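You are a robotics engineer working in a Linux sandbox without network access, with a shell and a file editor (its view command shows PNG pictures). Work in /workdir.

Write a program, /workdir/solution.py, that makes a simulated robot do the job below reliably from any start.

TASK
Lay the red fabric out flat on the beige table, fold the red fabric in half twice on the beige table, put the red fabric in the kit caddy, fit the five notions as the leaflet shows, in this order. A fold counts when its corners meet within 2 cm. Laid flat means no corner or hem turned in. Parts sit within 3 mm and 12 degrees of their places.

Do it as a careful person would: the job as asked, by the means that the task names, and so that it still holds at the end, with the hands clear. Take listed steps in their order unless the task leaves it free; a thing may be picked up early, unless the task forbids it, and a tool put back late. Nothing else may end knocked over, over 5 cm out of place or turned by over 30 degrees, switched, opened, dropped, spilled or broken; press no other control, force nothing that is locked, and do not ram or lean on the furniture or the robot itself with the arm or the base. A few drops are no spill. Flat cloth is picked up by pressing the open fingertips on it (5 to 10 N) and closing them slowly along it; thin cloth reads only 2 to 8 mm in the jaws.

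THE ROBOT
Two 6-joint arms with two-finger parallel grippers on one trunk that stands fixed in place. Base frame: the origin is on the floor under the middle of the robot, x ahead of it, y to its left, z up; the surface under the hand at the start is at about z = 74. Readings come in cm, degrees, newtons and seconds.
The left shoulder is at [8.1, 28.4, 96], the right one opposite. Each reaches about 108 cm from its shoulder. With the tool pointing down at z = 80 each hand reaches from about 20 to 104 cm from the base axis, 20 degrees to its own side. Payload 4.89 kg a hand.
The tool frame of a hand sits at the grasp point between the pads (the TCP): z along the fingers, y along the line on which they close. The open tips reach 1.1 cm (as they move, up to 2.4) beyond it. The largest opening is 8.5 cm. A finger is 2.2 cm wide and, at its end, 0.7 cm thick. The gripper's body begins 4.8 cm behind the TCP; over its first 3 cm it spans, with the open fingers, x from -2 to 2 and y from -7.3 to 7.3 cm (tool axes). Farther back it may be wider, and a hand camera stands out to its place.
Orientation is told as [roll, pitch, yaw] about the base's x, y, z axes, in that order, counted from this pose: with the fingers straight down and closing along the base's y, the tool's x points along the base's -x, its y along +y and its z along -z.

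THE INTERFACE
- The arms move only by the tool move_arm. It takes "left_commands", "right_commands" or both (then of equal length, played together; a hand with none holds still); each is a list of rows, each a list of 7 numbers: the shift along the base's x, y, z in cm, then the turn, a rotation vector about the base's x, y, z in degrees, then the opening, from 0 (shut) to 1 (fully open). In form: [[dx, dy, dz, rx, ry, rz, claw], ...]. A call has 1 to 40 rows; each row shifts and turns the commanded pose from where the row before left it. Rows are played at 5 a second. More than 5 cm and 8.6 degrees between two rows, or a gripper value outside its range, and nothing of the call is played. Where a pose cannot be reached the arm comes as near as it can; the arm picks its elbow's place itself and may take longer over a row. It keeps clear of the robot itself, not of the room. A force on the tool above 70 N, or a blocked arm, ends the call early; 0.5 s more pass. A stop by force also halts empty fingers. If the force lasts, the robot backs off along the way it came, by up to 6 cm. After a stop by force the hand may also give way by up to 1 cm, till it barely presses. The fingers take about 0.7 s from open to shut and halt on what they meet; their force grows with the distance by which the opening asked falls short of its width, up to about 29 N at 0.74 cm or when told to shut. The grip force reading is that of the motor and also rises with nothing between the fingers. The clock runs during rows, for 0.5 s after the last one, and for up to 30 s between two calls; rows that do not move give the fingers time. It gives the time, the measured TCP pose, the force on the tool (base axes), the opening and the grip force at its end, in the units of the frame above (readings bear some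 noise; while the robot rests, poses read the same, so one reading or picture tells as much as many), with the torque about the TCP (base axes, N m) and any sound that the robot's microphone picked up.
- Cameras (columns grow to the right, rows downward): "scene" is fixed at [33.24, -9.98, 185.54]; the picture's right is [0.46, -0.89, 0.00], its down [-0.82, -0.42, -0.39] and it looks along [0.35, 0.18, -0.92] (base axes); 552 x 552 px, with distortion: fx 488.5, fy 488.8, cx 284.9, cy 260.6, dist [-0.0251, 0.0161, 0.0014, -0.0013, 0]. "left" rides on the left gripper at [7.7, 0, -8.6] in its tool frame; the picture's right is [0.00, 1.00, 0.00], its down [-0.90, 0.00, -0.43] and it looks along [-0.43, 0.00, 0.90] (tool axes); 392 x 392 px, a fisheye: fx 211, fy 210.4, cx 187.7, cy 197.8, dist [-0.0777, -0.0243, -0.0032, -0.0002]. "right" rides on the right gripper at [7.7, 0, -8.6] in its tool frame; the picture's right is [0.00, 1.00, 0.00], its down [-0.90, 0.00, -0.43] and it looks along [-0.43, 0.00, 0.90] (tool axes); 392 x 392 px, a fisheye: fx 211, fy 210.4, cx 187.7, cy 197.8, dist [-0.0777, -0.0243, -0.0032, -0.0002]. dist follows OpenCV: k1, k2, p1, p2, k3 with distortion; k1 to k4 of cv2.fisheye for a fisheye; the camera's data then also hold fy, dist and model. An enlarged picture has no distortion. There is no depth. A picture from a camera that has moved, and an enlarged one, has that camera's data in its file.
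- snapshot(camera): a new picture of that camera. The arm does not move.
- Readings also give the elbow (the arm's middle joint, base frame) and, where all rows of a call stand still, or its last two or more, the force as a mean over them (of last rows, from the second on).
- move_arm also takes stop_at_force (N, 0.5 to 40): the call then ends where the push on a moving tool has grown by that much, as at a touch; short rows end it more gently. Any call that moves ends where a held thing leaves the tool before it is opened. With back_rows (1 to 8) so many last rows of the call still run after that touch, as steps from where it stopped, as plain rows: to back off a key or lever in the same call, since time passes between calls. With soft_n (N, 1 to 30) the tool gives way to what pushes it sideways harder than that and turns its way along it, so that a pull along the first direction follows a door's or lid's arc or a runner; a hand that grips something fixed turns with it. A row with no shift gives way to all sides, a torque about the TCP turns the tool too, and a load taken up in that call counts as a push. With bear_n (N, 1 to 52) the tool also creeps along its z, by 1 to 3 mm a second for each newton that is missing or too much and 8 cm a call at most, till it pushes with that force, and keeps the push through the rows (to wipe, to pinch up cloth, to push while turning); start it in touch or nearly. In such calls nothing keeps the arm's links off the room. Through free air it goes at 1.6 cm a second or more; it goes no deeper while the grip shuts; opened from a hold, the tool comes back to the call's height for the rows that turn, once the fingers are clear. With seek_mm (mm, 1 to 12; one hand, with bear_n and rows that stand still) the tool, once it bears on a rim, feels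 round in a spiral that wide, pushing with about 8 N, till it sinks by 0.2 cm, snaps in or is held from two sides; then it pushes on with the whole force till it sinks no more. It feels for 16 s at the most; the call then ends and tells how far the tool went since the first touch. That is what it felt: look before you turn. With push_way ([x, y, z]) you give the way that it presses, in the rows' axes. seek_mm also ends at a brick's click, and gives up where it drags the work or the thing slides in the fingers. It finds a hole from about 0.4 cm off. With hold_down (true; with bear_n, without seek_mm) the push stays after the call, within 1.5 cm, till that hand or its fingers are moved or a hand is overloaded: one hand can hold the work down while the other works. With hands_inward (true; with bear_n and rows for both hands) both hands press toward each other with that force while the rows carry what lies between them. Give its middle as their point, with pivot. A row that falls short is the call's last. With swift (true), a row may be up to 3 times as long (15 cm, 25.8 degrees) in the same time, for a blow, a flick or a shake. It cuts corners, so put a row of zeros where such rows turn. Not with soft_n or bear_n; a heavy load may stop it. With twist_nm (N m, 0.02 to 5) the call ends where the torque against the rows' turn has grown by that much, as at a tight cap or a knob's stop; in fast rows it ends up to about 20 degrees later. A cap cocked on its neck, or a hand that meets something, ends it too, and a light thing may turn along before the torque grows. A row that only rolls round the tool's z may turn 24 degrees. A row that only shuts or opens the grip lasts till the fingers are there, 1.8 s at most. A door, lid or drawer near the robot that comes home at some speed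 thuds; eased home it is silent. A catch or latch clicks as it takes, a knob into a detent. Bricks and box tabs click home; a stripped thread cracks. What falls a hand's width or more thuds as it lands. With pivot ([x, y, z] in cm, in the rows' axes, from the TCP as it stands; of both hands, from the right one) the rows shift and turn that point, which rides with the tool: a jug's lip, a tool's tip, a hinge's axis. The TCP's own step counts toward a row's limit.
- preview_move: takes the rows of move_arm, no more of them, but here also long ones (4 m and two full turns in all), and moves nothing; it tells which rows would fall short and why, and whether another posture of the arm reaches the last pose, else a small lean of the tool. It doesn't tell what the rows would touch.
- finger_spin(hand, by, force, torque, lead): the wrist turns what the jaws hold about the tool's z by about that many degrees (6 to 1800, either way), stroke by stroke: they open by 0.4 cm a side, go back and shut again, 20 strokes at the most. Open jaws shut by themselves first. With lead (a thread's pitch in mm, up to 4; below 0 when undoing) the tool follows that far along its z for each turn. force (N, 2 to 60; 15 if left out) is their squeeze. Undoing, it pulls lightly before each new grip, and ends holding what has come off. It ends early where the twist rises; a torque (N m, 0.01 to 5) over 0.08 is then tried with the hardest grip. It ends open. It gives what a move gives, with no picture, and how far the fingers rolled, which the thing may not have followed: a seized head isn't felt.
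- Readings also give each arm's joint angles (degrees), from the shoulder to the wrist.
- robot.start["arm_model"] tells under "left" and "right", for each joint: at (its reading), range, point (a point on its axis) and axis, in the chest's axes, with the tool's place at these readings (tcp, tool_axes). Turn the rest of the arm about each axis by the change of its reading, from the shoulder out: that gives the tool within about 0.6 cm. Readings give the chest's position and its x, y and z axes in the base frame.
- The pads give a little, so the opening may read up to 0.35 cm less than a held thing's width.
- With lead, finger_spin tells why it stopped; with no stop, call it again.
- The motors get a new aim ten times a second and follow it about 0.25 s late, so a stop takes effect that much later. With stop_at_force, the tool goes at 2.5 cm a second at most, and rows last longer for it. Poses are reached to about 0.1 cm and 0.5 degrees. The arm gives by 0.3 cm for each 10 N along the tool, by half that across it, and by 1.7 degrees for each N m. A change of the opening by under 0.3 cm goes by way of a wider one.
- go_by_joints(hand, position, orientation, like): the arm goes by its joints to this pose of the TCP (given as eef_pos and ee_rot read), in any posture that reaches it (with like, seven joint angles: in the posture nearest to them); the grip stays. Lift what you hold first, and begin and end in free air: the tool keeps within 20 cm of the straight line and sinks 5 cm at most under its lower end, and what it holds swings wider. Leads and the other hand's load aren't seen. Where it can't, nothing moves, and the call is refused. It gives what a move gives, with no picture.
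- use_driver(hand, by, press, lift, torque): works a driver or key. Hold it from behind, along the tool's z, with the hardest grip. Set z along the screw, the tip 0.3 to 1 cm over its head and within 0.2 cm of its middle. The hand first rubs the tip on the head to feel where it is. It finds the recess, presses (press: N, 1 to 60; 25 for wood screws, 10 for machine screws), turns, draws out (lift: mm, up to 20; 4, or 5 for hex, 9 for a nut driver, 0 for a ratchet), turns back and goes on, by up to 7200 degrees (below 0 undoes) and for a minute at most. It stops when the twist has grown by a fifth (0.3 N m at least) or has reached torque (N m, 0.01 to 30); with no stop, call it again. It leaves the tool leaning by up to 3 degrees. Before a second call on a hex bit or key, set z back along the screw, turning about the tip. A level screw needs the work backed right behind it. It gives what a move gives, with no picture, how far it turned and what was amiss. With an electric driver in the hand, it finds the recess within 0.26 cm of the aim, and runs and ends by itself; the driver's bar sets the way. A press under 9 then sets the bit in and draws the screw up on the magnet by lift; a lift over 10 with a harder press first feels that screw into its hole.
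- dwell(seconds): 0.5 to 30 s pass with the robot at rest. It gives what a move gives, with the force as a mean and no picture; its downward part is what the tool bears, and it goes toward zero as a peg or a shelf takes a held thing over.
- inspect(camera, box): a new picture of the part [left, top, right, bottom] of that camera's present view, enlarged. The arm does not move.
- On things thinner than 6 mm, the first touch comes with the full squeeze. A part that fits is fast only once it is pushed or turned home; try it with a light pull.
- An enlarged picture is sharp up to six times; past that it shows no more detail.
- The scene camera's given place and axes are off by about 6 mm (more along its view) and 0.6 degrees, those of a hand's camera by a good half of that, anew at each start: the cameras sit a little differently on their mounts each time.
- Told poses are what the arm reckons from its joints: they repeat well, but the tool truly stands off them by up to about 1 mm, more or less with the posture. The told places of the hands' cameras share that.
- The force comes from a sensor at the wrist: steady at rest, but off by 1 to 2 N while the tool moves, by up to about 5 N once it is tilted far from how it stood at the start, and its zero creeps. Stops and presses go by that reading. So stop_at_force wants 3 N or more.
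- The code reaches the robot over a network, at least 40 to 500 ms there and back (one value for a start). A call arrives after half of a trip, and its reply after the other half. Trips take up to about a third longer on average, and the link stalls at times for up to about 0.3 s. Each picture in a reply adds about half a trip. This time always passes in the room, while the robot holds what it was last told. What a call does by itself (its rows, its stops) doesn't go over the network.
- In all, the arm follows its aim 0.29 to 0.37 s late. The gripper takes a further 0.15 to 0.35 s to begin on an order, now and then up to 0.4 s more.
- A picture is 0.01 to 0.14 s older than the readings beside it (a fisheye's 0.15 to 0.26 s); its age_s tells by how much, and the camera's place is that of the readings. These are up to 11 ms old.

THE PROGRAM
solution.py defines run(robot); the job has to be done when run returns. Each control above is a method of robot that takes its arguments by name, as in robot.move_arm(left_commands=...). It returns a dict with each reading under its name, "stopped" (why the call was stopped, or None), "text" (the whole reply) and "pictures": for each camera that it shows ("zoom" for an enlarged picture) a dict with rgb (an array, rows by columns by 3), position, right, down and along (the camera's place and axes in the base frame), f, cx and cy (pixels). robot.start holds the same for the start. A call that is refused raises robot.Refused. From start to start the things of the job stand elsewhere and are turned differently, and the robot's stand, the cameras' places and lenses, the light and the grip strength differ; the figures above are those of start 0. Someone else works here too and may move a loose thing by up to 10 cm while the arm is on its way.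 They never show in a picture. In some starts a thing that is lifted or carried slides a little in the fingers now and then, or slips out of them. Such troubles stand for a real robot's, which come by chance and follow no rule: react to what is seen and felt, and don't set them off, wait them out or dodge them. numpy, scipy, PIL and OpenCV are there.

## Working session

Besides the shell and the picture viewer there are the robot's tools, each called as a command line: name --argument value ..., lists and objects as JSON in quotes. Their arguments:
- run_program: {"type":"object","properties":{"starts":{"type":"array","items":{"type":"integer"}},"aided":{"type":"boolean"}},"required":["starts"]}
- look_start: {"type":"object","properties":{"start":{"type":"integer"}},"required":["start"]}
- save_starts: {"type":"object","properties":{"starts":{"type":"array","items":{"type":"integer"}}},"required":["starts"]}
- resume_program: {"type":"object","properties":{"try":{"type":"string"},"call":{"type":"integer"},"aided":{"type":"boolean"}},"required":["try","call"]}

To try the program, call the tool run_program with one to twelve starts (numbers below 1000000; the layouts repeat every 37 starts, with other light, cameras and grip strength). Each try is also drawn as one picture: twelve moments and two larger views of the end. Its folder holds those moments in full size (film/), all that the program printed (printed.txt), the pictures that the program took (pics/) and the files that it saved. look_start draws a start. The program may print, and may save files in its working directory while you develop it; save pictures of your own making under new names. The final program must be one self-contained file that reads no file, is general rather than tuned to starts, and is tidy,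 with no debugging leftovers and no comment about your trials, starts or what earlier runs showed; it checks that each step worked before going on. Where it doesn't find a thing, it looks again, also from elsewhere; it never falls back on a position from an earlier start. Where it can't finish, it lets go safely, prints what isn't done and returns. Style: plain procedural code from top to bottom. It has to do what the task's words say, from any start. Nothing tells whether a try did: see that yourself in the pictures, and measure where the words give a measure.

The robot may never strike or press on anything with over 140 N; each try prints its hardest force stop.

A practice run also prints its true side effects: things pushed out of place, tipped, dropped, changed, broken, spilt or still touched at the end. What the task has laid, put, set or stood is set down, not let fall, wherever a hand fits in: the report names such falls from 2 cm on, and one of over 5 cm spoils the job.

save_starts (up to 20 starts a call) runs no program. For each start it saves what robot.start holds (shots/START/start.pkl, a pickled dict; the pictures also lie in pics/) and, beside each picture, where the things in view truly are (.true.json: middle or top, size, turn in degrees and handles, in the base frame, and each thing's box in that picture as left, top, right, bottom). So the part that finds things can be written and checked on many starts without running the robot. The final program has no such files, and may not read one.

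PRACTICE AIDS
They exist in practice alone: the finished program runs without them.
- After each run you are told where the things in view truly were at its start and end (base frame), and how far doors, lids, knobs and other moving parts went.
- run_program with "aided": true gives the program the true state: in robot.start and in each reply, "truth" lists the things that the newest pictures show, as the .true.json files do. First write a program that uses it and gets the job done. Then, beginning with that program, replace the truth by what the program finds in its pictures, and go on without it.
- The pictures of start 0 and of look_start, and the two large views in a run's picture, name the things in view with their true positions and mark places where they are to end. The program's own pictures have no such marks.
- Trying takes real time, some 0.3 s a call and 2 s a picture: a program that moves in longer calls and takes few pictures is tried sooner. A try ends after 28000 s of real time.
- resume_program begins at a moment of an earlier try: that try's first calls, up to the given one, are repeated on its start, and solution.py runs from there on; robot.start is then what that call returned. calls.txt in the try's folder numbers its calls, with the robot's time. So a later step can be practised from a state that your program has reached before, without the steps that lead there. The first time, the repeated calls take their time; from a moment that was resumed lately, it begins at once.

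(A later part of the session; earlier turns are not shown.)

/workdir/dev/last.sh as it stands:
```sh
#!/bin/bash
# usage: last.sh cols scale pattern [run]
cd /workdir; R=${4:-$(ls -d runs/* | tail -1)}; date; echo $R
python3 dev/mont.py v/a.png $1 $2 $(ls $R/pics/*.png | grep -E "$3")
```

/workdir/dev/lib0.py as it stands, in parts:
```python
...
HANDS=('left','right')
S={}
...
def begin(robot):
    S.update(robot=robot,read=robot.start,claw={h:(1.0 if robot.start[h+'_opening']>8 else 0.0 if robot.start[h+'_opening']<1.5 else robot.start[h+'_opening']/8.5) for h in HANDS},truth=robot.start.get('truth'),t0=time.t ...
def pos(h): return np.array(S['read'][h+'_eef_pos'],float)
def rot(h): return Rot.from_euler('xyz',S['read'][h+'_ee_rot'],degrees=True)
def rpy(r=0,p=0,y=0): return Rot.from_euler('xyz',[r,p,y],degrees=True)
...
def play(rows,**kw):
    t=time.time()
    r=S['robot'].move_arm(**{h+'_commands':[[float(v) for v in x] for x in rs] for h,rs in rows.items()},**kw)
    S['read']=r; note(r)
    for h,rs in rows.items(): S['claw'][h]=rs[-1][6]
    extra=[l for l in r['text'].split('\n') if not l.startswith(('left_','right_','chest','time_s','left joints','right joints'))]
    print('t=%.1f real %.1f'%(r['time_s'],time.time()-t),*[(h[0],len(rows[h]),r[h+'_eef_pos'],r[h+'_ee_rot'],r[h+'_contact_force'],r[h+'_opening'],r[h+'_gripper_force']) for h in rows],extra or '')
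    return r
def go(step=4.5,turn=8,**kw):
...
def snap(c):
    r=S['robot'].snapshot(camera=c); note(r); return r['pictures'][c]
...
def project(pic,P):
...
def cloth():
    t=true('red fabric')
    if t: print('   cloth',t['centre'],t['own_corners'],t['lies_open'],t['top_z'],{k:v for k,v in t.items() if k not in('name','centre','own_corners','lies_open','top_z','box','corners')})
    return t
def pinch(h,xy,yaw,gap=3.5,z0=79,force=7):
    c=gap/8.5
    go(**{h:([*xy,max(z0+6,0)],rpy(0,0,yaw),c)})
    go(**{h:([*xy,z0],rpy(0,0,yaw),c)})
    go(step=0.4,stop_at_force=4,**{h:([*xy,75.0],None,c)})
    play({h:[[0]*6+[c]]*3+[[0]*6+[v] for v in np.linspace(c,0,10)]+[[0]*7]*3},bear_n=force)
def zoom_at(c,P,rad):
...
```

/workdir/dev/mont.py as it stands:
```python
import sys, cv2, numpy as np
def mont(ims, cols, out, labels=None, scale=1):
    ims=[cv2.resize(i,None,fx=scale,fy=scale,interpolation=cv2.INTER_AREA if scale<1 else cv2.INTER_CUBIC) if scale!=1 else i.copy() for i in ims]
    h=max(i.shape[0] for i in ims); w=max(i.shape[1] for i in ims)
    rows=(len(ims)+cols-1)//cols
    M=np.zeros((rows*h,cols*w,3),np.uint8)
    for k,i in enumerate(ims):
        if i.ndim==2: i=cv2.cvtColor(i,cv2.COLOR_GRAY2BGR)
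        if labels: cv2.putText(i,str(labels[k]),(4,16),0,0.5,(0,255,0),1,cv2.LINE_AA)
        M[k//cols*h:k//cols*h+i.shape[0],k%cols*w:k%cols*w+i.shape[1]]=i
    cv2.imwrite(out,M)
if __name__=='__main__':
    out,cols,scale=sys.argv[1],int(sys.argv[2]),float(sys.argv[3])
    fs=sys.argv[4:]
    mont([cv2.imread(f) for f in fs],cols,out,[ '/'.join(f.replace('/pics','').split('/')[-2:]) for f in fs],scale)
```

View /workdir/v/a.png

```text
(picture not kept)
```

```bash
cd /workdir; cat >> dev/lib0.py <<'E'
def path(step=3.0,turn=8,**kw):
    ways={h:kw.pop(h) for h in HANDS if h in kw}
    cur={h:(pos(h),rot(h),S['claw'][h]) for h in ways}; rows={h:[] for h in ways}
    for i in range(len(next(iter(ways.values())))):
        D={}; n=1
        for h in ways:
            g=ways[h][i]
            if not isinstance(g,tuple): g=(g,)
            p,R,c=(list(g)+[None]*3)[:3]; p0,R0,c0=cur[h]
            p=p0 if p is None else np.array(p,float); R=R0 if R is None else R; c=c0 if c is None else c
            D[h]=(p-p0,(R*R0.inv()).as_rotvec(degrees=True),c); cur[h]=(p,R,c)
            n=max(n,int(np.ceil(np.linalg.norm(D[h][0])/step)),int(np.ceil(np.linalg.norm(D[h][1])/turn)))
        for h,(d,w,c) in D.items(): rows[h]+=[[*(d/n),*(w/n),c]]*n
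    for k in range(0,len(rows[h]),40):
        r=play({h:v[k:k+40] for h,v in rows.items()},**kw)
    return r
def ortho(pic,x0,x1,y0,y1,z=74.1,res=0.1):
    X,Y=np.meshgrid(np.arange(x0,x1,res),np.arange(y0,y1,res),indexing='ij')
    uv=project(pic,np.stack([X,Y,np.full_like(X,z)],-1)).astype(np.float32)
    return cv2.remap(pic['rgb'],uv[...,0],uv[...,1],cv2.INTER_CUBIC)
E
cat > dev/e.py <<'E'
def run(robot):
    begin(robot)
    go(left=([58,20,105],rpy(0,0,0)))
    go(right=([55,-8,126],rpy(0,0,0)))
    path(step=2,right=[[55,-8,122],[57,-22,110],[58,-38,100]])
    go(left=([52,-8,95],rpy(0,0,0)))
    zoom_at('left',[58,-15,74],20); t=cloth()
    c=np.array(t['own_corners'][1]); m=np.array(t['centre']); d=(m-c)[:2]; d/=np.linalg.norm(d)
    pinch('left',c[:2]+1.5*d,np.degrees(np.arctan2(d[1],d[0])),7)
    go(step=2,left=([66,2,104],None),right=([66,-36,104],rpy(0,0,90))); zoom_at('scene',[66,-17,90],32); cloth()
    for k in range(5):
        r=go(step=0.5,right=(pos('right')+[0,-2,0],),stop_at_force=3.5)
        if r['stopped']: break
    zoom_at('scene',[66,-17,90],32); cloth(); snap('left'); snap('right')
    print(time.time()-S['t0'])
E
cat dev/lib0.py dev/e.py > solution.py
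```

```text
(no output)
```

resume_program --try "007_start0" --call 35 --aided true

```text
start 0: the program ran to its end; ended at 113 s after 21 calls; force stops 0; side effects: kit fabric is still touched; picture: runs/008_start0/film.png
truly, at the start (base frame, cm): red fabric middle [61.5, -8.0, 76.2], its own corners [[68.5, -11.7, 77.2], [63.1, 2.4, 74.7], [61.7, -11.8, 78.9], [61.6, -22.7, 74.1]], 20% lying open; beige table top [86.5, 32.0, 74.0], turned 90.0 degrees; kit caddy top [75.3, 35.0, 75.1], turned -90.0 degrees; fabric glue pen middle [48.6, 20.8, 77.9], turned -83.0 degrees; round tape measure middle [50.8, 40.8, 75.4], turned -90.0 degrees; brass thimble middle [60.9, 12.0, 75.1], turned 162.0 degrees; pincushion middle [59.4, 59.6, 76.0], turned 153.0 degrees; chalk liner middle [64.2, 8.1, 77.0], turned -170.0 degrees; kit caddy middle [71.2, 35.0, 76.0], turned -90.0 degrees; black class mat middle [66.0, 35.0, 74.1], turned -90.0 degrees
truly, at the end (base frame, cm): red fabric middle [62.3, -41.4, 81.8], its own corners [[61.6, -43.3, 74.1], [61.9, -22.2, 74.1], [51.7, -32.1, 74.1], [58.1, -47.9, 98.8]], 27% lying open; beige table top [86.5, 32.0, 74.0], turned 90.0 degrees; kit caddy top [75.3, 35.0, 75.1], turned -90.0 degrees; fabric glue pen middle [48.6, 20.8, 77.9], turned -83.0 degrees; round tape measure middle [50.8, 40.8, 75.4], turned -90.0 degrees; brass thimble middle [60.9, 12.0, 75.1], turned 162.0 degrees; pincushion middle [59.4, 59.6, 76.0], turned 153.0 degrees; chalk liner middle [64.2, 8.1, 77.0], turned -170.0 degrees
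t=65.4 real 12.7 ('l', 14, [57.94, 19.97, 105.01], [0.1, 0.0, 0.3], [0.1, -0.2, 0.4], 8.5, 0.1) 
t=68.2 real 8.8 ('r', 4, [55.06, -7.95, 126.13], [-0.2, -0.1, 0.0], [-0.1, 0.1, -0.4], 0.24, 27.2) 
t=73.9 real 19.2 ('r', 23, [58.02, -37.99, 99.95], [-0.2, -0.1, 0.0], [-0.3, 0.2, 0.0], 0.24, 27.3) 
t=76.5 real 10.5 ('l', 7, [52.0, -8.05, 95.0], [0.2, -0.1, 0.2], [0.6, 0.2, 0.1], 8.5, 0.1) 
   cloth [62.1, -32.1, 81.5] [[61.6, -33.4, 74.3], [65.0, -13.2, 74.1], [52.2, -22.0, 74.1], [57.0, -37.9, 98.2]] 0.27 100.5 {}
t=81.7 real 16.0 ('l', 13, [64.72, -14.65, 84.94], [-0.4, 0.4, -99.0], [0.0, 0.4, 0.3], 7.03, 0.0) 
t=83.2 real 6.0 ('l', 2, [64.79, -14.69, 79.0], [0.0, 0.0, -98.9], [-0.2, 0.2, 0.5], 7.03, 0.1) 
t=86.6 real 12.4 ('l', 11, [64.81, -14.71, 75.75], [0.2, -0.1, -98.9], [0.0, 0.4, 1.4], 7.03, 0.2) ["stopped in row 11 (left hand): the force on the tool changed by as much as was asked; the commanded pose now lies on the row's line, as far along as the tool got"]
t=97.5 real 33.9 ('l', 16, [64.84, -14.72, 76.55], [0.5, -0.4, -99.1], [0.2, -1.5, 7.3], 0.66, 3.5) 
t=99.3 real 8.6 ('l', 17, [64.93, -12.11, 80.2], [0.3, -0.3, -98.5], [0.0, 0.3, 0.4], 0.0, 17.6) ('r', 17, [59.18, -37.68, 100.54], [-0.2, -0.1, 13.0], [-0.5, 0.3, -0.1], 0.24, 27.5) ['stopped in row 5 (left hand): the held thing left the tool; the commanded pose is now the measured one']
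   cloth [62.3, -31.7, 81.8] [[61.8, -33.4, 74.3], [62.8, -12.9, 74.3], [51.7, -22.4, 74.1], [58.2, -37.9, 98.8]] 0.26 101.1 {}
t=102.8 real 7.5 ('r', 4, [59.16, -39.74, 100.58], [-0.2, -0.1, 13.1], [-0.6, 0.5, 0.1], 0.24, 26.7) 
t=104.7 real 6.8 ('r', 4, [59.19, -41.77, 100.56], [-0.2, -0.1, 13.2], [-0.4, 0.5, -0.4], 0.24, 27.0) 
t=106.5 real 6.4 ('r', 4, [59.17, -43.77, 100.52], [-0.2, -0.1, 13.1], [-0.3, 0.0, 0.0], 0.24, 27.3) 
t=108.4 real 5.5 ('r', 4, [59.15, -45.76, 100.51], [-0.2, -0.1, 13.1], [-0.3, 0.3, 0.4], 0.24, 27.0) 
t=110.3 real 4.5 ('r', 4, [59.15, -47.76, 100.55], [-0.2, -0.1, 13.1], [-0.3, 0.3, 0.0], 0.24, 26.2) 
   cloth [62.3, -41.4, 81.8] [[61.6, -43.3, 74.1], [61.9, -22.2, 74.1], [51.7, -32.1, 74.1], [58.1, -47.9, 98.8]] 0.27 101.1 {}
177.16552543640137
```

```bash
cd /workdir; tail -3 runs/007_start0/calls.txt; dev/last.sh 4 0.8 .
```

```text
33 60.1 s move_arm
34 60.5 s inspect
35 61.3 s inspect
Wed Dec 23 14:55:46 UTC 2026
runs/008_start0
```

View /workdir/v/a.png

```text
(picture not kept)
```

```bash
cd /workdir; cat >> dev/lib0.py <<'E'
def pinch2(h,xy,yaw,gap=5,z0=77.2,force=7,mode='bear'):
    c=gap/8.5
    path(step=4.5,**{h:[([*xy,85],rpy(0,0,yaw),c),([*xy,z0],)]})
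    go(step=0.3,stop_at_force=4,**{h:([*xy,75.0],None,c)})
    if mode=='bear':
        play({h:[[0]*6+[c]]+[[0,0,0.001,0,0,0,v] for v in np.linspace(c,0,9)[1:]]+[[0]*7]*3},bear_n=force)
    else:
        play({h:[[0,0,0.02,0,0,0,v] for v in np.linspace(c,0,9)[1:]]+[[0]*7]*3})
    if S['read'][h+'_gripper_force']<15: play({h:[[0]*7]*3})
E
cat > dev/e.py <<'E'
def run(robot):
    begin(robot)
    tab=[t for t in S['truth'] if t['name']=='beige table'][0]['top']; x0=tab[0]-42; y0=tab[1]-71
    t=cloth()
    c=np.array(t['own_corners'][3]); m=np.array(t['centre']); d=(m-c)[:2]; d/=np.linalg.norm(d)
    go(left=([52,25,105],rpy(0,0,0)))
    pinch2('right',c[:2]+2.0*d,np.degrees(np.arctan2(d[1],d[0])),6,z0=78)
    X=min(x0+14,66)
    path(step=4,right=[[*(c[:2]+3*d),86],[X,y0+22,110],[X,y0+20,126]])
    play({'right':[[7,0,0,0,0,0,0],[-14,0,0,0,0,0,0],[0]*7,[14,0,0,0,0,0,0],[0]*7,[-14,0,0,0,0,0,0],[0]*7,[14,0,0,0,0,0,0],[0]*7,[-7,0,0,0,0,0,0]]},swift=True)
    snap('right'); cloth()
    path(step=3,right=[[X,y0+36,123],[x0+15,y0+22,106],[x0+15,y0+0,90]])
    go(left=([x0+12,y0+30,95],rpy(0,0,0)))
    zoom_at('left',[x0+15,y0+25,74],22); t=cloth()
    C=np.array(t['own_corners']); c=C[2]; d=(C[3]-c)[:2]/np.linalg.norm((C[3]-c)[:2])+(C[1]-c)[:2]/np.linalg.norm((C[1]-c)[:2]); d/=np.linalg.norm(d)
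    yaw=(np.degrees(np.arctan2(d[1],d[0]))+120)%180-120
    pinch2('left',c[:2]+2.5*d,yaw,5)
    path(step=3,left=[[*pos('left')[:2],86],[x0+5,y0+34,108]],right=[[x0+15,y0+2,95],[x0+5,y0+5,108]])
    if S['read']['left_opening']<0.05: return
    go(step=0.4,right=(pos('right')+[0,-9,0],),stop_at_force=3.5)
    zoom_at('scene',[x0+5,y0+20,94],30); cloth()
    w=pos('left')[1]-pos('right')[1]-0.5; yl=y0+21+w/2; yr=yl-w
    W=[(x0-6,108),(x0-4,84),(x0+8,80),(x0+31,77.5)]
    path(step=3,left=[[x,yl,z] for x,z in W],right=[[x,yr,z] for x,z in W])
    zoom_at('scene',[x0+18,y0+20,74],30); cloth()
    play({h:[[0]*6+[0.6]] for h in HANDS})
    path(step=4.5,left=[[x0+33,yl,86],[x0+20,yl+25,105]],right=[[x0+33,yr,86],([x0+22,y0+20,100],rpy(0,20,0))])
    zoom_at('right',[x0+18,y0+20,74],30); cloth()
    print(time.time()-S['t0'])
E
cat dev/lib0.py dev/e.py > solution.py
```

```text
(no output)
```

run_program --starts '[0,1,9,11]' --aided true

```text
start 0: the program ran to its end; ended at 71 s after 25 calls; force stops 0; side effects: none; picture: runs/009_start0/film.png
truly, at the start (base frame, cm): red fabric middle [61.5, -8.0, 76.2], its own corners [[68.5, -11.7, 77.2], [63.1, 2.4, 74.7], [61.7, -11.8, 78.9], [61.6, -22.7, 74.1]], 20% lying open; beige table top [86.5, 32.0, 74.0], turned 90.0 degrees; kit caddy top [75.3, 35.0, 75.1], turned -90.0 degrees; fabric glue pen middle [48.6, 20.8, 77.9], turned -83.0 degrees; round tape measure middle [50.8, 40.8, 75.4], turned -90.0 degrees; brass thimble middle [60.9, 12.0, 75.1], turned 162.0 degrees; pincushion middle [59.4, 59.6, 76.0], turned 153.0 degrees; chalk liner middle [64.2, 8.1, 77.0], turned -170.0 degrees; kit caddy middle [71.2, 35.0, 76.0], turned -90.0 degrees; black class mat middle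 [66.0, 35.0, 74.1], turned -90.0 degrees
truly, at the end (base frame, cm): red fabric middle [69.7, -11.5, 74.9], its own corners [[72.9, -8.2, 75.9], [52.4, 4.3, 74.4], [77.4, -1.1, 74.1], [72.7, -34.2, 74.1]], 38% lying open; beige table top [86.5, 32.0, 74.0], turned 90.0 degrees; kit caddy top [75.3, 35.0, 75.1], turned -90.0 degrees; fabric glue pen middle [48.6, 20.8, 77.9], turned -83.0 degrees; round tape measure middle [50.8, 40.8, 75.4], turned -90.0 degrees; brass thimble middle [60.9, 12.0, 75.1], turned 162.0 degrees; pincushion middle [59.4, 59.6, 76.0], turned 153.0 degrees; chalk liner middle [64.2, 8.1, 77.0], turned -170.0 degrees; kit caddy middle [71.2, 35.0, 76.0], turned -90.0 degrees; black class mat middle [66.0, 35.0, 74.1], turned -90.0 degrees
, 6.3) 
t=22.8 real 15.5 ('r', 15, [58.41, -18.99, 125.62], [0.0, 0.0, 90.4], [-0.9, 0.0, -0.8], 0.21, 5.8) 
t=26.0 real 10.9 ('r', 10, [58.53, -18.99, 125.51], [0.1, 0.1, 90.4], [0.1, 0.3, -0.1], 0.21, 6.3) 
   cloth [53.9, -16.0, 104.1] [[52.1, -17.1, 98.2], [39.5, -14.6, 83.5], [60.1, -12.5, 90.4], [63.7, -20.1, 121.0]] 0.16 125.1 {}
t=32.6 real 20.1 ('r', 24, [59.27, -39.06, 90.13], [0.1, -0.1, 90.4], [-0.3, -0.4, -0.2], 0.21, 5.7) 
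t=36.2 real 9.6 ('l', 8, [56.56, -8.95, 95.04], [0.0, 0.0, 0.0], [-0.1, 0.0, 0.0], 8.5, 0.1) 
   cloth [57.4, -23.6, 77.3] [[56.6, -20.3, 74.2], [54.2, -3.8, 74.2], [65.1, -14.2, 74.1], [64.0, -39.6, 84.5]] 0.32 89.8 {}
t=40.5 real 8.6 ('l', 5, [62.69, -15.19, 77.17], [0.1, 0.0, 21.9], [0.3, 0.2, 0.1], 5.04, 0.1) 
t=42.7 real 7.5 ('l', 8, [62.76, -15.19, 76.26], [0.0, 0.0, 21.9], [-0.2, 0.0, 1.4], 5.04, 0.2) ["stopped in row 6 (left hand): the force on the tool changed by as much as was asked; the commanded pose now lies on the row's line, as far along as the tool got"]
t=48.0 real 16.1 ('l', 12, [62.78, -15.22, 76.56], [-0.3, 0.0, 21.7], [0.6, -1.7, 7.3], 0.28, 28.8) 
t=51.9 real 16.9 ('l', 14, [49.45, -4.97, 107.62], [0.0, 0.1, 21.8], [0.1, -0.2, -0.4], 0.28, 28.7) ('r', 14, [49.48, -34.01, 108.0], [0.0, 0.1, 90.4], [0.0, 0.5, -0.5], 0.21, 6.3) 
t=55.1 real 9.2 ('r', 23, [49.47, -37.23, 108.0], [0.1, 0.0, 90.4], [-0.7, 2.7, -0.4], 0.21, 6.1) ["stopped in row 11 (right hand): the force on the tool changed by as much as was asked; the commanded pose now lies on the row's line, as far along as the tool got"]
   cloth [48.1, -15.1, 101.2] [[45.8, -11.4, 104.4], [45.3, 2.0, 85.8], [51.8, -4.2, 104.9], [52.6, -37.3, 101.0]] 0.19 107.6 {}
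t=62.8 real 22.0 ('l', 26, [75.43, -2.17, 77.45], [0.0, 0.2, 21.8], [-0.1, -2.4, 0.4], 0.28, 28.5) ('r', 26, [75.52, -33.83, 77.44], [0.3, 0.0, 90.4], [-0.5, 2.1, 0.0], 0.21, 6.3) 
   cloth [69.5, -12.2, 75.1] [[72.6, -8.3, 75.7], [52.6, 4.5, 74.5], [77.5, -1.4, 74.4], [71.8, -35.1, 74.1]] 0.35 77.4 {}
t=65.6 real 5.5 ('l', 1, [75.51, -2.1, 77.42], [-0.1, 0.2, 21.8], [0.2, -0.1, 0.2], 5.08, 0.0) ('r', 1, [75.54, -33.84, 77.5], [0.1, 0.1, 90.4], [-0.7, 0.1, 0.1], 5.08, 0.1) 
t=69.5 real 3.8 ('l', 14, [64.53, 22.75, 104.94], [-0.2, 0.2, 21.8], [0.3, -0.5, -0.1], 5.08, 0.1) ('r', 14, [66.49, -19.05, 100.01], [-0.2, 19.9, 0.0], [-0.4, 0.2, -1.3], 5.08, 0.0) 
   cloth [69.7, -11.5, 74.9] [[72.9, -8.2, 75.9], [52.4, 4.3, 74.4], [77.4, -1.1, 74.1], [72.7, -34.2, 74.1]] 0.38 77.4 {}
194.55997014045715

start 1: the program ran to its end; ended at 69 s after 25 calls; force stops 0; side effects: none; picture: runs/009_start1/film.png
truly, at the start (base frame, cm): red fabric middle [60.2, -6.3, 76.2], its own corners [[67.5, -11.2, 74.6], [58.5, 4.8, 74.6], [62.2, -9.7, 78.7], [61.6, -21.8, 74.1]], 20% lying open; beige table top [81.5, 32.0, 74.0], turned 90.0 degrees; kit caddy top [70.3, 35.0, 75.1], turned -90.0 degrees; fabric glue pen middle [53.1, 55.3, 77.6], turned -159.0 degrees; round tape measure middle [45.8, 40.8, 75.4], turned -90.0 degrees; brass thimble middle [47.3, 64.6, 75.1], turned 3.0 degrees; pincushion middle [43.0, 26.6, 76.3], turned -43.0 degrees; chalk liner middle [48.3, 33.8, 77.3], turned 168.0 degrees; kit caddy middle [66.2, 35.0, 76.0], turned -90.0 degrees; black class mat middle [61.0, 35.0, 74.1], turned -90.0 degrees
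truly, at the end (base frame, cm): red fabric middle [64.8, -9.7, 74.9], its own corners [[59.1, -9.0, 74.1], [51.4, 5.7, 78.0], [72.6, -0.3, 75.4], [73.7, -30.5, 75.0]], 38% lying open; beige table top [81.5, 32.0, 74.0], turned 90.0 degrees; kit caddy top [70.3, 35.0, 75.1], turned -90.0 degrees; fabric glue pen middle [53.1, 55.3, 77.6], turned -159.0 degrees; round tape measure middle [45.8, 40.8, 75.4], turned -90.0 degrees; brass thimble middle [47.3, 64.6, 75.1], turned 3.0 degrees; pincushion middle [43.0, 26.6, 76.3], turned -43.0 degrees; chalk liner middle [48.3, 33.8, 77.3], turned 168.0 degrees; kit caddy middle [66.2, 35.0, 76.0], turned -90.0 degrees; black class mat middle [61.0, 35.0, 74.1], turned -90.0 degrees; leaflet middle [97.0, 12.2, 87.3], turned -81.0 degrees
 24.6) 
t=20.6 real 10.6 ('r', 10, [53.37, -19.06, 125.78], [-0.1, 0.0, 95.2], [-0.9, 0.6, 0.2], 0.2, 25.4) 
   cloth [50.1, -16.3, 103.8] [[48.5, -17.2, 99.3], [43.9, -12.1, 80.3], [52.9, -18.5, 88.9], [53.7, -20.7, 123.5]] 0.16 126.6 {}
t=26.8 real 20.6 ('r', 24, [54.58, -38.93, 90.0], [0.0, 0.0, 95.2], [-0.4, 1.0, 0.5], 0.2, 24.6) 
t=30.1 real 8.1 ('l', 8, [51.56, -8.93, 95.08], [0.0, 0.0, 0.0], [-0.3, 0.2, 0.1], 8.51, 0.0) 
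   cloth [52.0, -22.0, 77.7] [[49.3, -22.0, 74.3], [44.0, -2.3, 74.5], [60.2, -14.9, 74.1], [54.8, -40.6, 87.8]] 0.34 90.9 {}
t=33.2 real 6.0 ('l', 6, [57.87, -15.75, 77.2], [-0.1, 0.1, 19.9], [-0.3, -0.2, 0.7], 5.04, 0.0) 
t=35.0 real 5.7 ('l', 8, [57.89, -15.77, 76.27], [-0.2, 0.1, 19.9], [-0.5, 0.1, 1.2], 5.04, 0.6) ["stopped in row 5 (left hand): the force on the tool changed by as much as was asked; the commanded pose now lies on the row's line, as far along as the tool got"]
t=44.7 real 25.1 ('l', 12, [57.89, -15.83, 76.57], [-0.3, 0.0, 20.0], [0.5, -0.2, 7.6], 0.68, 2.6) 
t=46.2 real 4.0 ('l', 3, [57.89, -15.83, 76.57], [-0.3, 0.0, 20.0], [0.4, 0.0, 7.6], 0.68, 2.6) 
t=50.1 real 16.4 ('l', 14, [44.46, -4.96, 107.66], [-0.1, 0.1, 20.0], [-0.2, -0.1, -0.1], 0.32, 23.8) ('r', 14, [44.5, -34.02, 108.01], [0.0, 0.0, 95.2], [-0.6, 1.6, -0.8], 0.2, 24.4) 
t=53.7 real 11.3 ('r', 23, [44.5, -38.48, 107.99], [0.0, -0.1, 95.2], [0.4, 3.0, -0.5], 0.2, 25.1) ["stopped in row 14 (right hand): the force on the tool changed by as much as was asked; the commanded pose now lies on the row's line, as far along as the tool got"]
   cloth [42.5, -14.8, 100.9] [[45.9, -15.3, 92.0], [41.7, -1.3, 86.2], [46.2, -4.4, 105.1], [44.7, -40.2, 105.8]] 0.21 108.3 {}
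t=60.6 real 20.9 ('l', 26, [70.5, -1.55, 77.49], [-0.2, 0.1, 20.0], [-0.3, -1.9, 0.4], 0.32, 24.7) ('r', 26, [70.5, -34.43, 77.44], [0.1, -0.1, 95.2], [-0.3, 2.2, -0.5], 0.2, 24.9) 
   cloth [64.6, -10.4, 75.1] [[59.1, -9.7, 74.1], [52.3, 5.2, 78.9], [72.3, -0.8, 74.9], [70.7, -36.2, 75.2]] 0.36 78.9 {}
t=63.0 real 5.6 ('l', 1, [70.53, -1.51, 77.47], [-0.3, 0.2, 20.1], [-0.5, 0.4, 0.4], 5.11, 0.0) ('r', 1, [70.53, -34.47, 77.47], [0.0, -0.1, 95.2], [0.2, 0.6, 0.6], 5.08, 0.1) 
t=67.8 real 3.9 ('l', 15, [59.45, 23.35, 105.0], [-0.3, 0.2, 20.1], [-0.2, 0.4, 0.1], 5.11, 0.1) ('r', 15, [61.44, -19.02, 100.06], [0.0, 20.3, -0.1], [-1.4, 1.0, -0.1], 5.08, 0.0) 
   cloth [64.8, -9.7, 74.9] [[59.1, -9.0, 74.1], [51.4, 5.7, 78.0], [72.6, -0.3, 75.4], [73.7, -30.5, 75.0]] 0.38 78.0 {}
190.20497727394104

start 9: the program ran to its end; ended at 59 s after 24 calls; force stops 0; side effects: none; picture: runs/009_start9/film.png
truly, at the start (base frame, cm): red fabric middle [53.2, -10.6, 76.4], its own corners [[60.4, -14.6, 75.0], [51.5, -0.4, 75.9], [52.6, -14.9, 79.1], [56.3, -26.1, 74.5]], 19% lying open; beige table top [81.5, 27.0, 74.0], turned 90.0 degrees; kit caddy top [70.3, 30.0, 75.1], turned -90.0 degrees; fabric glue pen middle [51.5, 3.9, 77.6], turned 109.0 degrees; round tape measure middle [41.2, 40.6, 75.4], turned -107.0 degrees; brass thimble middle [49.1, 28.9, 75.4], turned -84.0 degrees; pincushion middle [43.1, 22.3, 76.3], turned -18.0 degrees; chalk liner middle [60.8, 8.2, 77.0], turned 90.0 degrees; kit caddy middle [66.2, 30.0, 76.0], turned -90.0 degrees; black class mat middle [61.0, 30.0, 74.1], turned -90.0 degrees
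truly, at the end (base frame, cm): red fabric middle [64.4, -15.2, 74.7], its own corners [[60.4, -15.6, 74.1], [46.1, 1.3, 75.1], [72.5, -4.5, 76.5], [76.6, -37.5, 74.9]], 41% lying open; beige table top [81.5, 27.0, 74.0], turned 90.0 degrees; kit caddy top [70.3, 30.0, 75.1], turned -90.0 degrees; fabric glue pen middle [51.5, 3.9, 77.6], turned 109.0 degrees; round tape measure middle [41.2, 40.6, 75.4], turned -107.0 degrees; brass thimble middle [49.1, 28.9, 75.4], turned -84.0 degrees; pincushion middle [43.1, 22.3, 76.3], turned -18.0 degrees; chalk liner middle [60.8, 8.2, 77.0], turned 90.0 degrees; kit caddy middle [66.2, 30.0, 76.0], turned -90.0 degrees; black class mat middle [61.0, 30.0, 74.1], turned -90.0 degrees; leaflet middle [98.5, 15.0, 87.3], turned -88.0 degrees
r', 15, [53.43, -23.99, 125.62], [-0.1, 0.1, 101.5], [-0.1, 0.0, -0.5], 0.2, 40.4) 
t=19.9 real 11.9 ('r', 10, [53.58, -24.01, 125.63], [0.1, -0.1, 101.2], [-0.8, 0.0, -0.3], 0.2, 40.6) 
   cloth [55.6, -22.1, 98.9] [[61.1, -29.3, 99.9], [49.4, -21.3, 74.1], [64.1, -27.9, 83.8], [53.7, -24.3, 125.2]] 0.12 125.2 {}
t=26.5 real 22.4 ('r', 24, [54.35, -43.92, 90.07], [0.1, -0.1, 101.2], [-0.3, -0.2, -0.7], 0.2, 41.1) 
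t=29.2 real 7.6 ('l', 9, [51.57, -14.0, 94.94], [0.1, 0.0, 0.0], [-0.1, 0.1, 0.0], 8.52, 0.0) 
   cloth [51.6, -24.4, 76.7] [[53.1, -31.0, 74.2], [45.5, -3.8, 74.3], [61.6, -14.8, 74.1], [54.4, -44.2, 89.6]] 0.41 89.6 {}
t=31.5 real 5.0 ('l', 5, [59.26, -15.65, 77.28], [0.0, -0.1, 20.8], [-0.1, -0.1, 0.0], 5.04, 0.1) 
t=33.3 real 5.0 ('l', 8, [59.27, -15.74, 76.25], [-0.2, -0.1, 20.8], [-0.1, 0.5, 1.0], 5.04, 0.4) ["stopped in row 6 (left hand): the force on the tool changed by as much as was asked; the commanded pose now lies on the row's line, as far along as the tool got"]
t=38.3 real 14.5 ('l', 12, [59.34, -15.8, 76.56], [-0.6, 0.0, 20.9], [0.4, -1.4, 6.8], 0.24, 40.9) 
t=41.9 real 11.7 ('l', 14, [44.47, -9.91, 107.62], [-0.3, 0.0, 20.9], [0.0, -0.4, -0.2], 0.24, 40.7) ('r', 14, [44.58, -39.05, 107.99], [0.1, -0.1, 101.2], [0.3, -0.1, -0.1], 0.2, 41.3) 
t=46.3 real 12.7 ('r', 23, [44.51, -45.58, 107.98], [0.0, -0.3, 101.2], [-0.4, 2.9, -0.2], 0.2, 41.1) ["stopped in row 19 (right hand): the force on the tool changed by as much as was asked; the commanded pose now lies on the row's line, as far along as the tool got"]
   cloth [43.2, -20.6, 100.2] [[45.9, -21.5, 94.2], [44.9, -3.8, 84.0], [46.5, -9.2, 107.2], [44.6, -45.8, 107.5]] 0.18 107.5 {}
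t=52.9 real 20.9 ('l', 27, [70.46, -5.44, 77.45], [-0.4, 0.1, 20.9], [-0.2, -2.7, 0.0], 0.24, 40.6) ('r', 27, [70.46, -40.39, 77.42], [0.1, -0.3, 101.3], [-0.1, 2.0, 0.3], 0.2, 40.5) 
   cloth [63.9, -16.2, 74.8] [[60.4, -16.0, 74.1], [46.0, 1.2, 75.2], [72.5, -4.6, 76.9], [70.6, -40.7, 76.9]] 0.39 77.0 {}
t=54.7 real 4.7 ('l', 1, [70.49, -5.4, 77.49], [-0.4, 0.1, 21.0], [-0.1, 0.1, -0.3], 5.12, 0.1) ('r', 1, [70.55, -40.48, 77.5], [0.1, -0.3, 101.2], [-0.4, -0.7, -0.1], 5.12, 0.1) 
t=58.5 real 3.6 ('l', 15, [59.55, 19.52, 104.97], [-0.5, 0.1, 20.9], [0.2, -0.4, -0.3], 5.12, 0.1) ('r', 15, [61.44, -23.93, 100.0], [-0.4, 20.1, 0.1], [0.2, 0.2, -1.1], 5.12, 0.0) 
   cloth [64.4, -15.2, 74.7] [[60.4, -15.6, 74.1], [46.1, 1.3, 75.1], [72.5, -4.5, 76.5], [76.6, -37.5, 74.9]] 0.41 76.5 {}
168.56131029129028

start 11: the program ran to its end; ended at 66 s after 25 calls; force stops 0; side effects: none; picture: runs/009_start11/film.png
truly, at the start (base frame, cm): red fabric middle [65.9, -4.6, 76.5], its own corners [[71.4, -10.1, 74.9], [70.6, 6.9, 76.3], [69.0, -8.9, 77.1], [58.1, -18.8, 74.1]], 19% lying open; beige table top [91.5, 32.0, 74.0], turned 90.0 degrees; kit caddy top [80.3, 35.0, 75.1], turned -90.0 degrees; fabric glue pen middle [63.6, 54.7, 77.6], turned -39.0 degrees; round tape measure middle [62.7, 61.7, 75.1], turned -21.0 degrees; brass thimble middle [50.5, 37.8, 75.4], turned 105.0 degrees; pincushion middle [51.1, 27.0, 76.3], turned -139.0 degrees; chalk liner middle [64.1, 13.6, 77.0], turned 80.0 degrees; black class mat middle [71.0, 35.0, 74.1], turned -90.0 degrees; kit caddy middle [76.2, 35.0, 76.0], turned -90.0 degrees
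truly, at the end (base frame, cm): red fabric middle [77.4, -10.2, 74.9], its own corners [[71.5, -12.9, 74.1], [70.4, 8.0, 74.1], [81.2, 1.6, 74.3], [81.0, -33.9, 75.1]], 37% lying open; beige table top [91.5, 32.0, 74.0], turned 90.0 degrees; kit caddy top [80.3, 35.0, 75.1], turned -90.0 degrees; fabric glue pen middle [63.6, 54.7, 77.6], turned -39.0 degrees; brass thimble middle [50.5, 37.8, 75.4], turned 105.0 degrees; pincushion middle [51.1, 27.0, 76.3], turned -139.0 degrees; chalk liner middle [64.1, 13.6, 77.0], turned 80.0 degrees; kit caddy middle [76.2, 35.0, 76.0], turned -90.0 degrees; black class mat middle [71.0, 35.0, 74.1], turned -90.0 degrees; leaflet middle [106.1, 12.0, 87.3], turned -85.0 degrees
.2, 0.0], 0.22, 19.3) 
t=22.1 real 12.3 ('r', 10, [63.53, -19.06, 125.7], [0.0, 0.0, 61.2], [0.6, -0.1, 0.0], 0.22, 20.2) 
   cloth [66.9, -16.9, 98.5] [[71.9, -16.7, 100.6], [64.2, -15.8, 74.1], [76.4, -17.7, 82.7], [63.1, -19.8, 123.5]] 0.1 124.8 {}
t=28.6 real 20.6 ('r', 24, [64.4, -38.9, 90.11], [0.0, -0.1, 61.2], [0.9, 0.0, 0.9], 0.22, 19.9) 
t=32.0 real 9.1 ('l', 9, [61.48, -8.98, 95.14], [-0.1, 0.0, 0.0], [0.8, 0.3, 0.0], 8.53, 0.0) 
   cloth [65.0, -18.8, 76.8] [[71.2, -24.1, 74.0], [66.8, -7.7, 74.1], [68.2, -8.1, 74.1], [64.0, -39.7, 87.9]] 0.35 89.2 {}
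t=35.3 real 7.4 ('l', 7, [66.11, -9.48, 77.14], [0.2, 0.2, 33.1], [0.4, -0.1, 0.2], 5.04, 0.1) 
t=37.0 real 5.0 ('l', 8, [66.15, -9.52, 76.44], [0.1, 0.2, 33.0], [0.2, 0.0, 1.8], 5.04, 0.3) ["stopped in row 5 (left hand): the force on the tool changed by as much as was asked; the commanded pose now lies on the row's line, as far along as the tool got"]
t=45.7 real 25.6 ('l', 12, [66.2, -9.59, 76.69], [-0.1, -0.1, 33.2], [1.0, -0.5, 8.1], 0.47, 4.0) 
t=47.0 real 5.1 ('l', 3, [66.2, -9.59, 76.69], [-0.1, -0.1, 33.2], [1.1, -0.1, 7.9], 0.47, 3.3) 
t=50.3 real 13.7 ('l', 13, [54.43, -4.89, 107.58], [0.1, 0.0, 33.2], [0.8, 0.2, -0.2], 0.29, 25.1) ('r', 13, [54.56, -34.1, 107.97], [0.1, 0.0, 61.2], [1.3, -0.4, 0.2], 0.22, 19.5) 
t=54.6 real 10.7 ('r', 23, [54.53, -40.27, 107.95], [0.1, -0.2, 61.2], [0.4, 2.4, 0.6], 0.22, 19.9) ["stopped in row 18 (right hand): the force on the tool changed by as much as was asked; the commanded pose now lies on the row's line, as far along as the tool got"]
   cloth [54.6, -15.2, 101.6] [[62.5, -22.6, 87.9], [59.3, 0.7, 92.7], [56.5, -3.6, 104.3], [54.1, -41.0, 105.7]] 0.28 107.6 {}
t=61.0 real 21.5 ('l', 27, [80.44, -0.58, 77.51], [0.1, 0.1, 33.2], [-0.4, -2.1, 2.0], 0.32, 24.5) ('r', 27, [80.46, -35.34, 77.56], [0.1, -0.2, 61.2], [0.2, 1.8, 0.4], 0.22, 20.5) 
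   cloth [77.3, -10.2, 75.0] [[71.5, -12.7, 74.1], [71.5, 7.9, 74.2], [81.6, 1.7, 74.5], [80.1, -36.1, 75.3]] 0.34 78.4 {}
t=62.7 real 4.1 ('l', 1, [80.53, -0.49, 77.48], [0.0, 0.2, 33.1], [0.1, 0.0, 0.1], 5.11, 0.1) ('r', 1, [80.47, -35.38, 77.55], [0.1, -0.2, 61.2], [0.2, -0.6, 0.5], 5.11, 0.0) 
t=65.8 real 3.1 ('l', 11, [69.53, 24.35, 105.01], [-0.1, 0.1, 33.2], [0.2, 0.1, 0.8], 5.11, 0.1) ('r', 11, [71.56, -19.0, 100.01], [-0.1, 20.3, 0.2], [0.1, 0.5, 1.1], 5.11, 0.1) 
   cloth [77.4, -10.2, 74.9] [[71.5, -12.9, 74.1], [70.4, 8.0, 74.1], [81.2, 1.6, 74.3], [81.0, -33.9, 75.1]] 0.37 78.3 {}
194.37811160087585
```

```bash
cd /workdir; python3 dev/mont.py v/a.png 4 0.8 $(for r in $(ls -d runs/* | tail -4); do ls $r/pics/*zoom.png; done)
```

```text
(no output)
```

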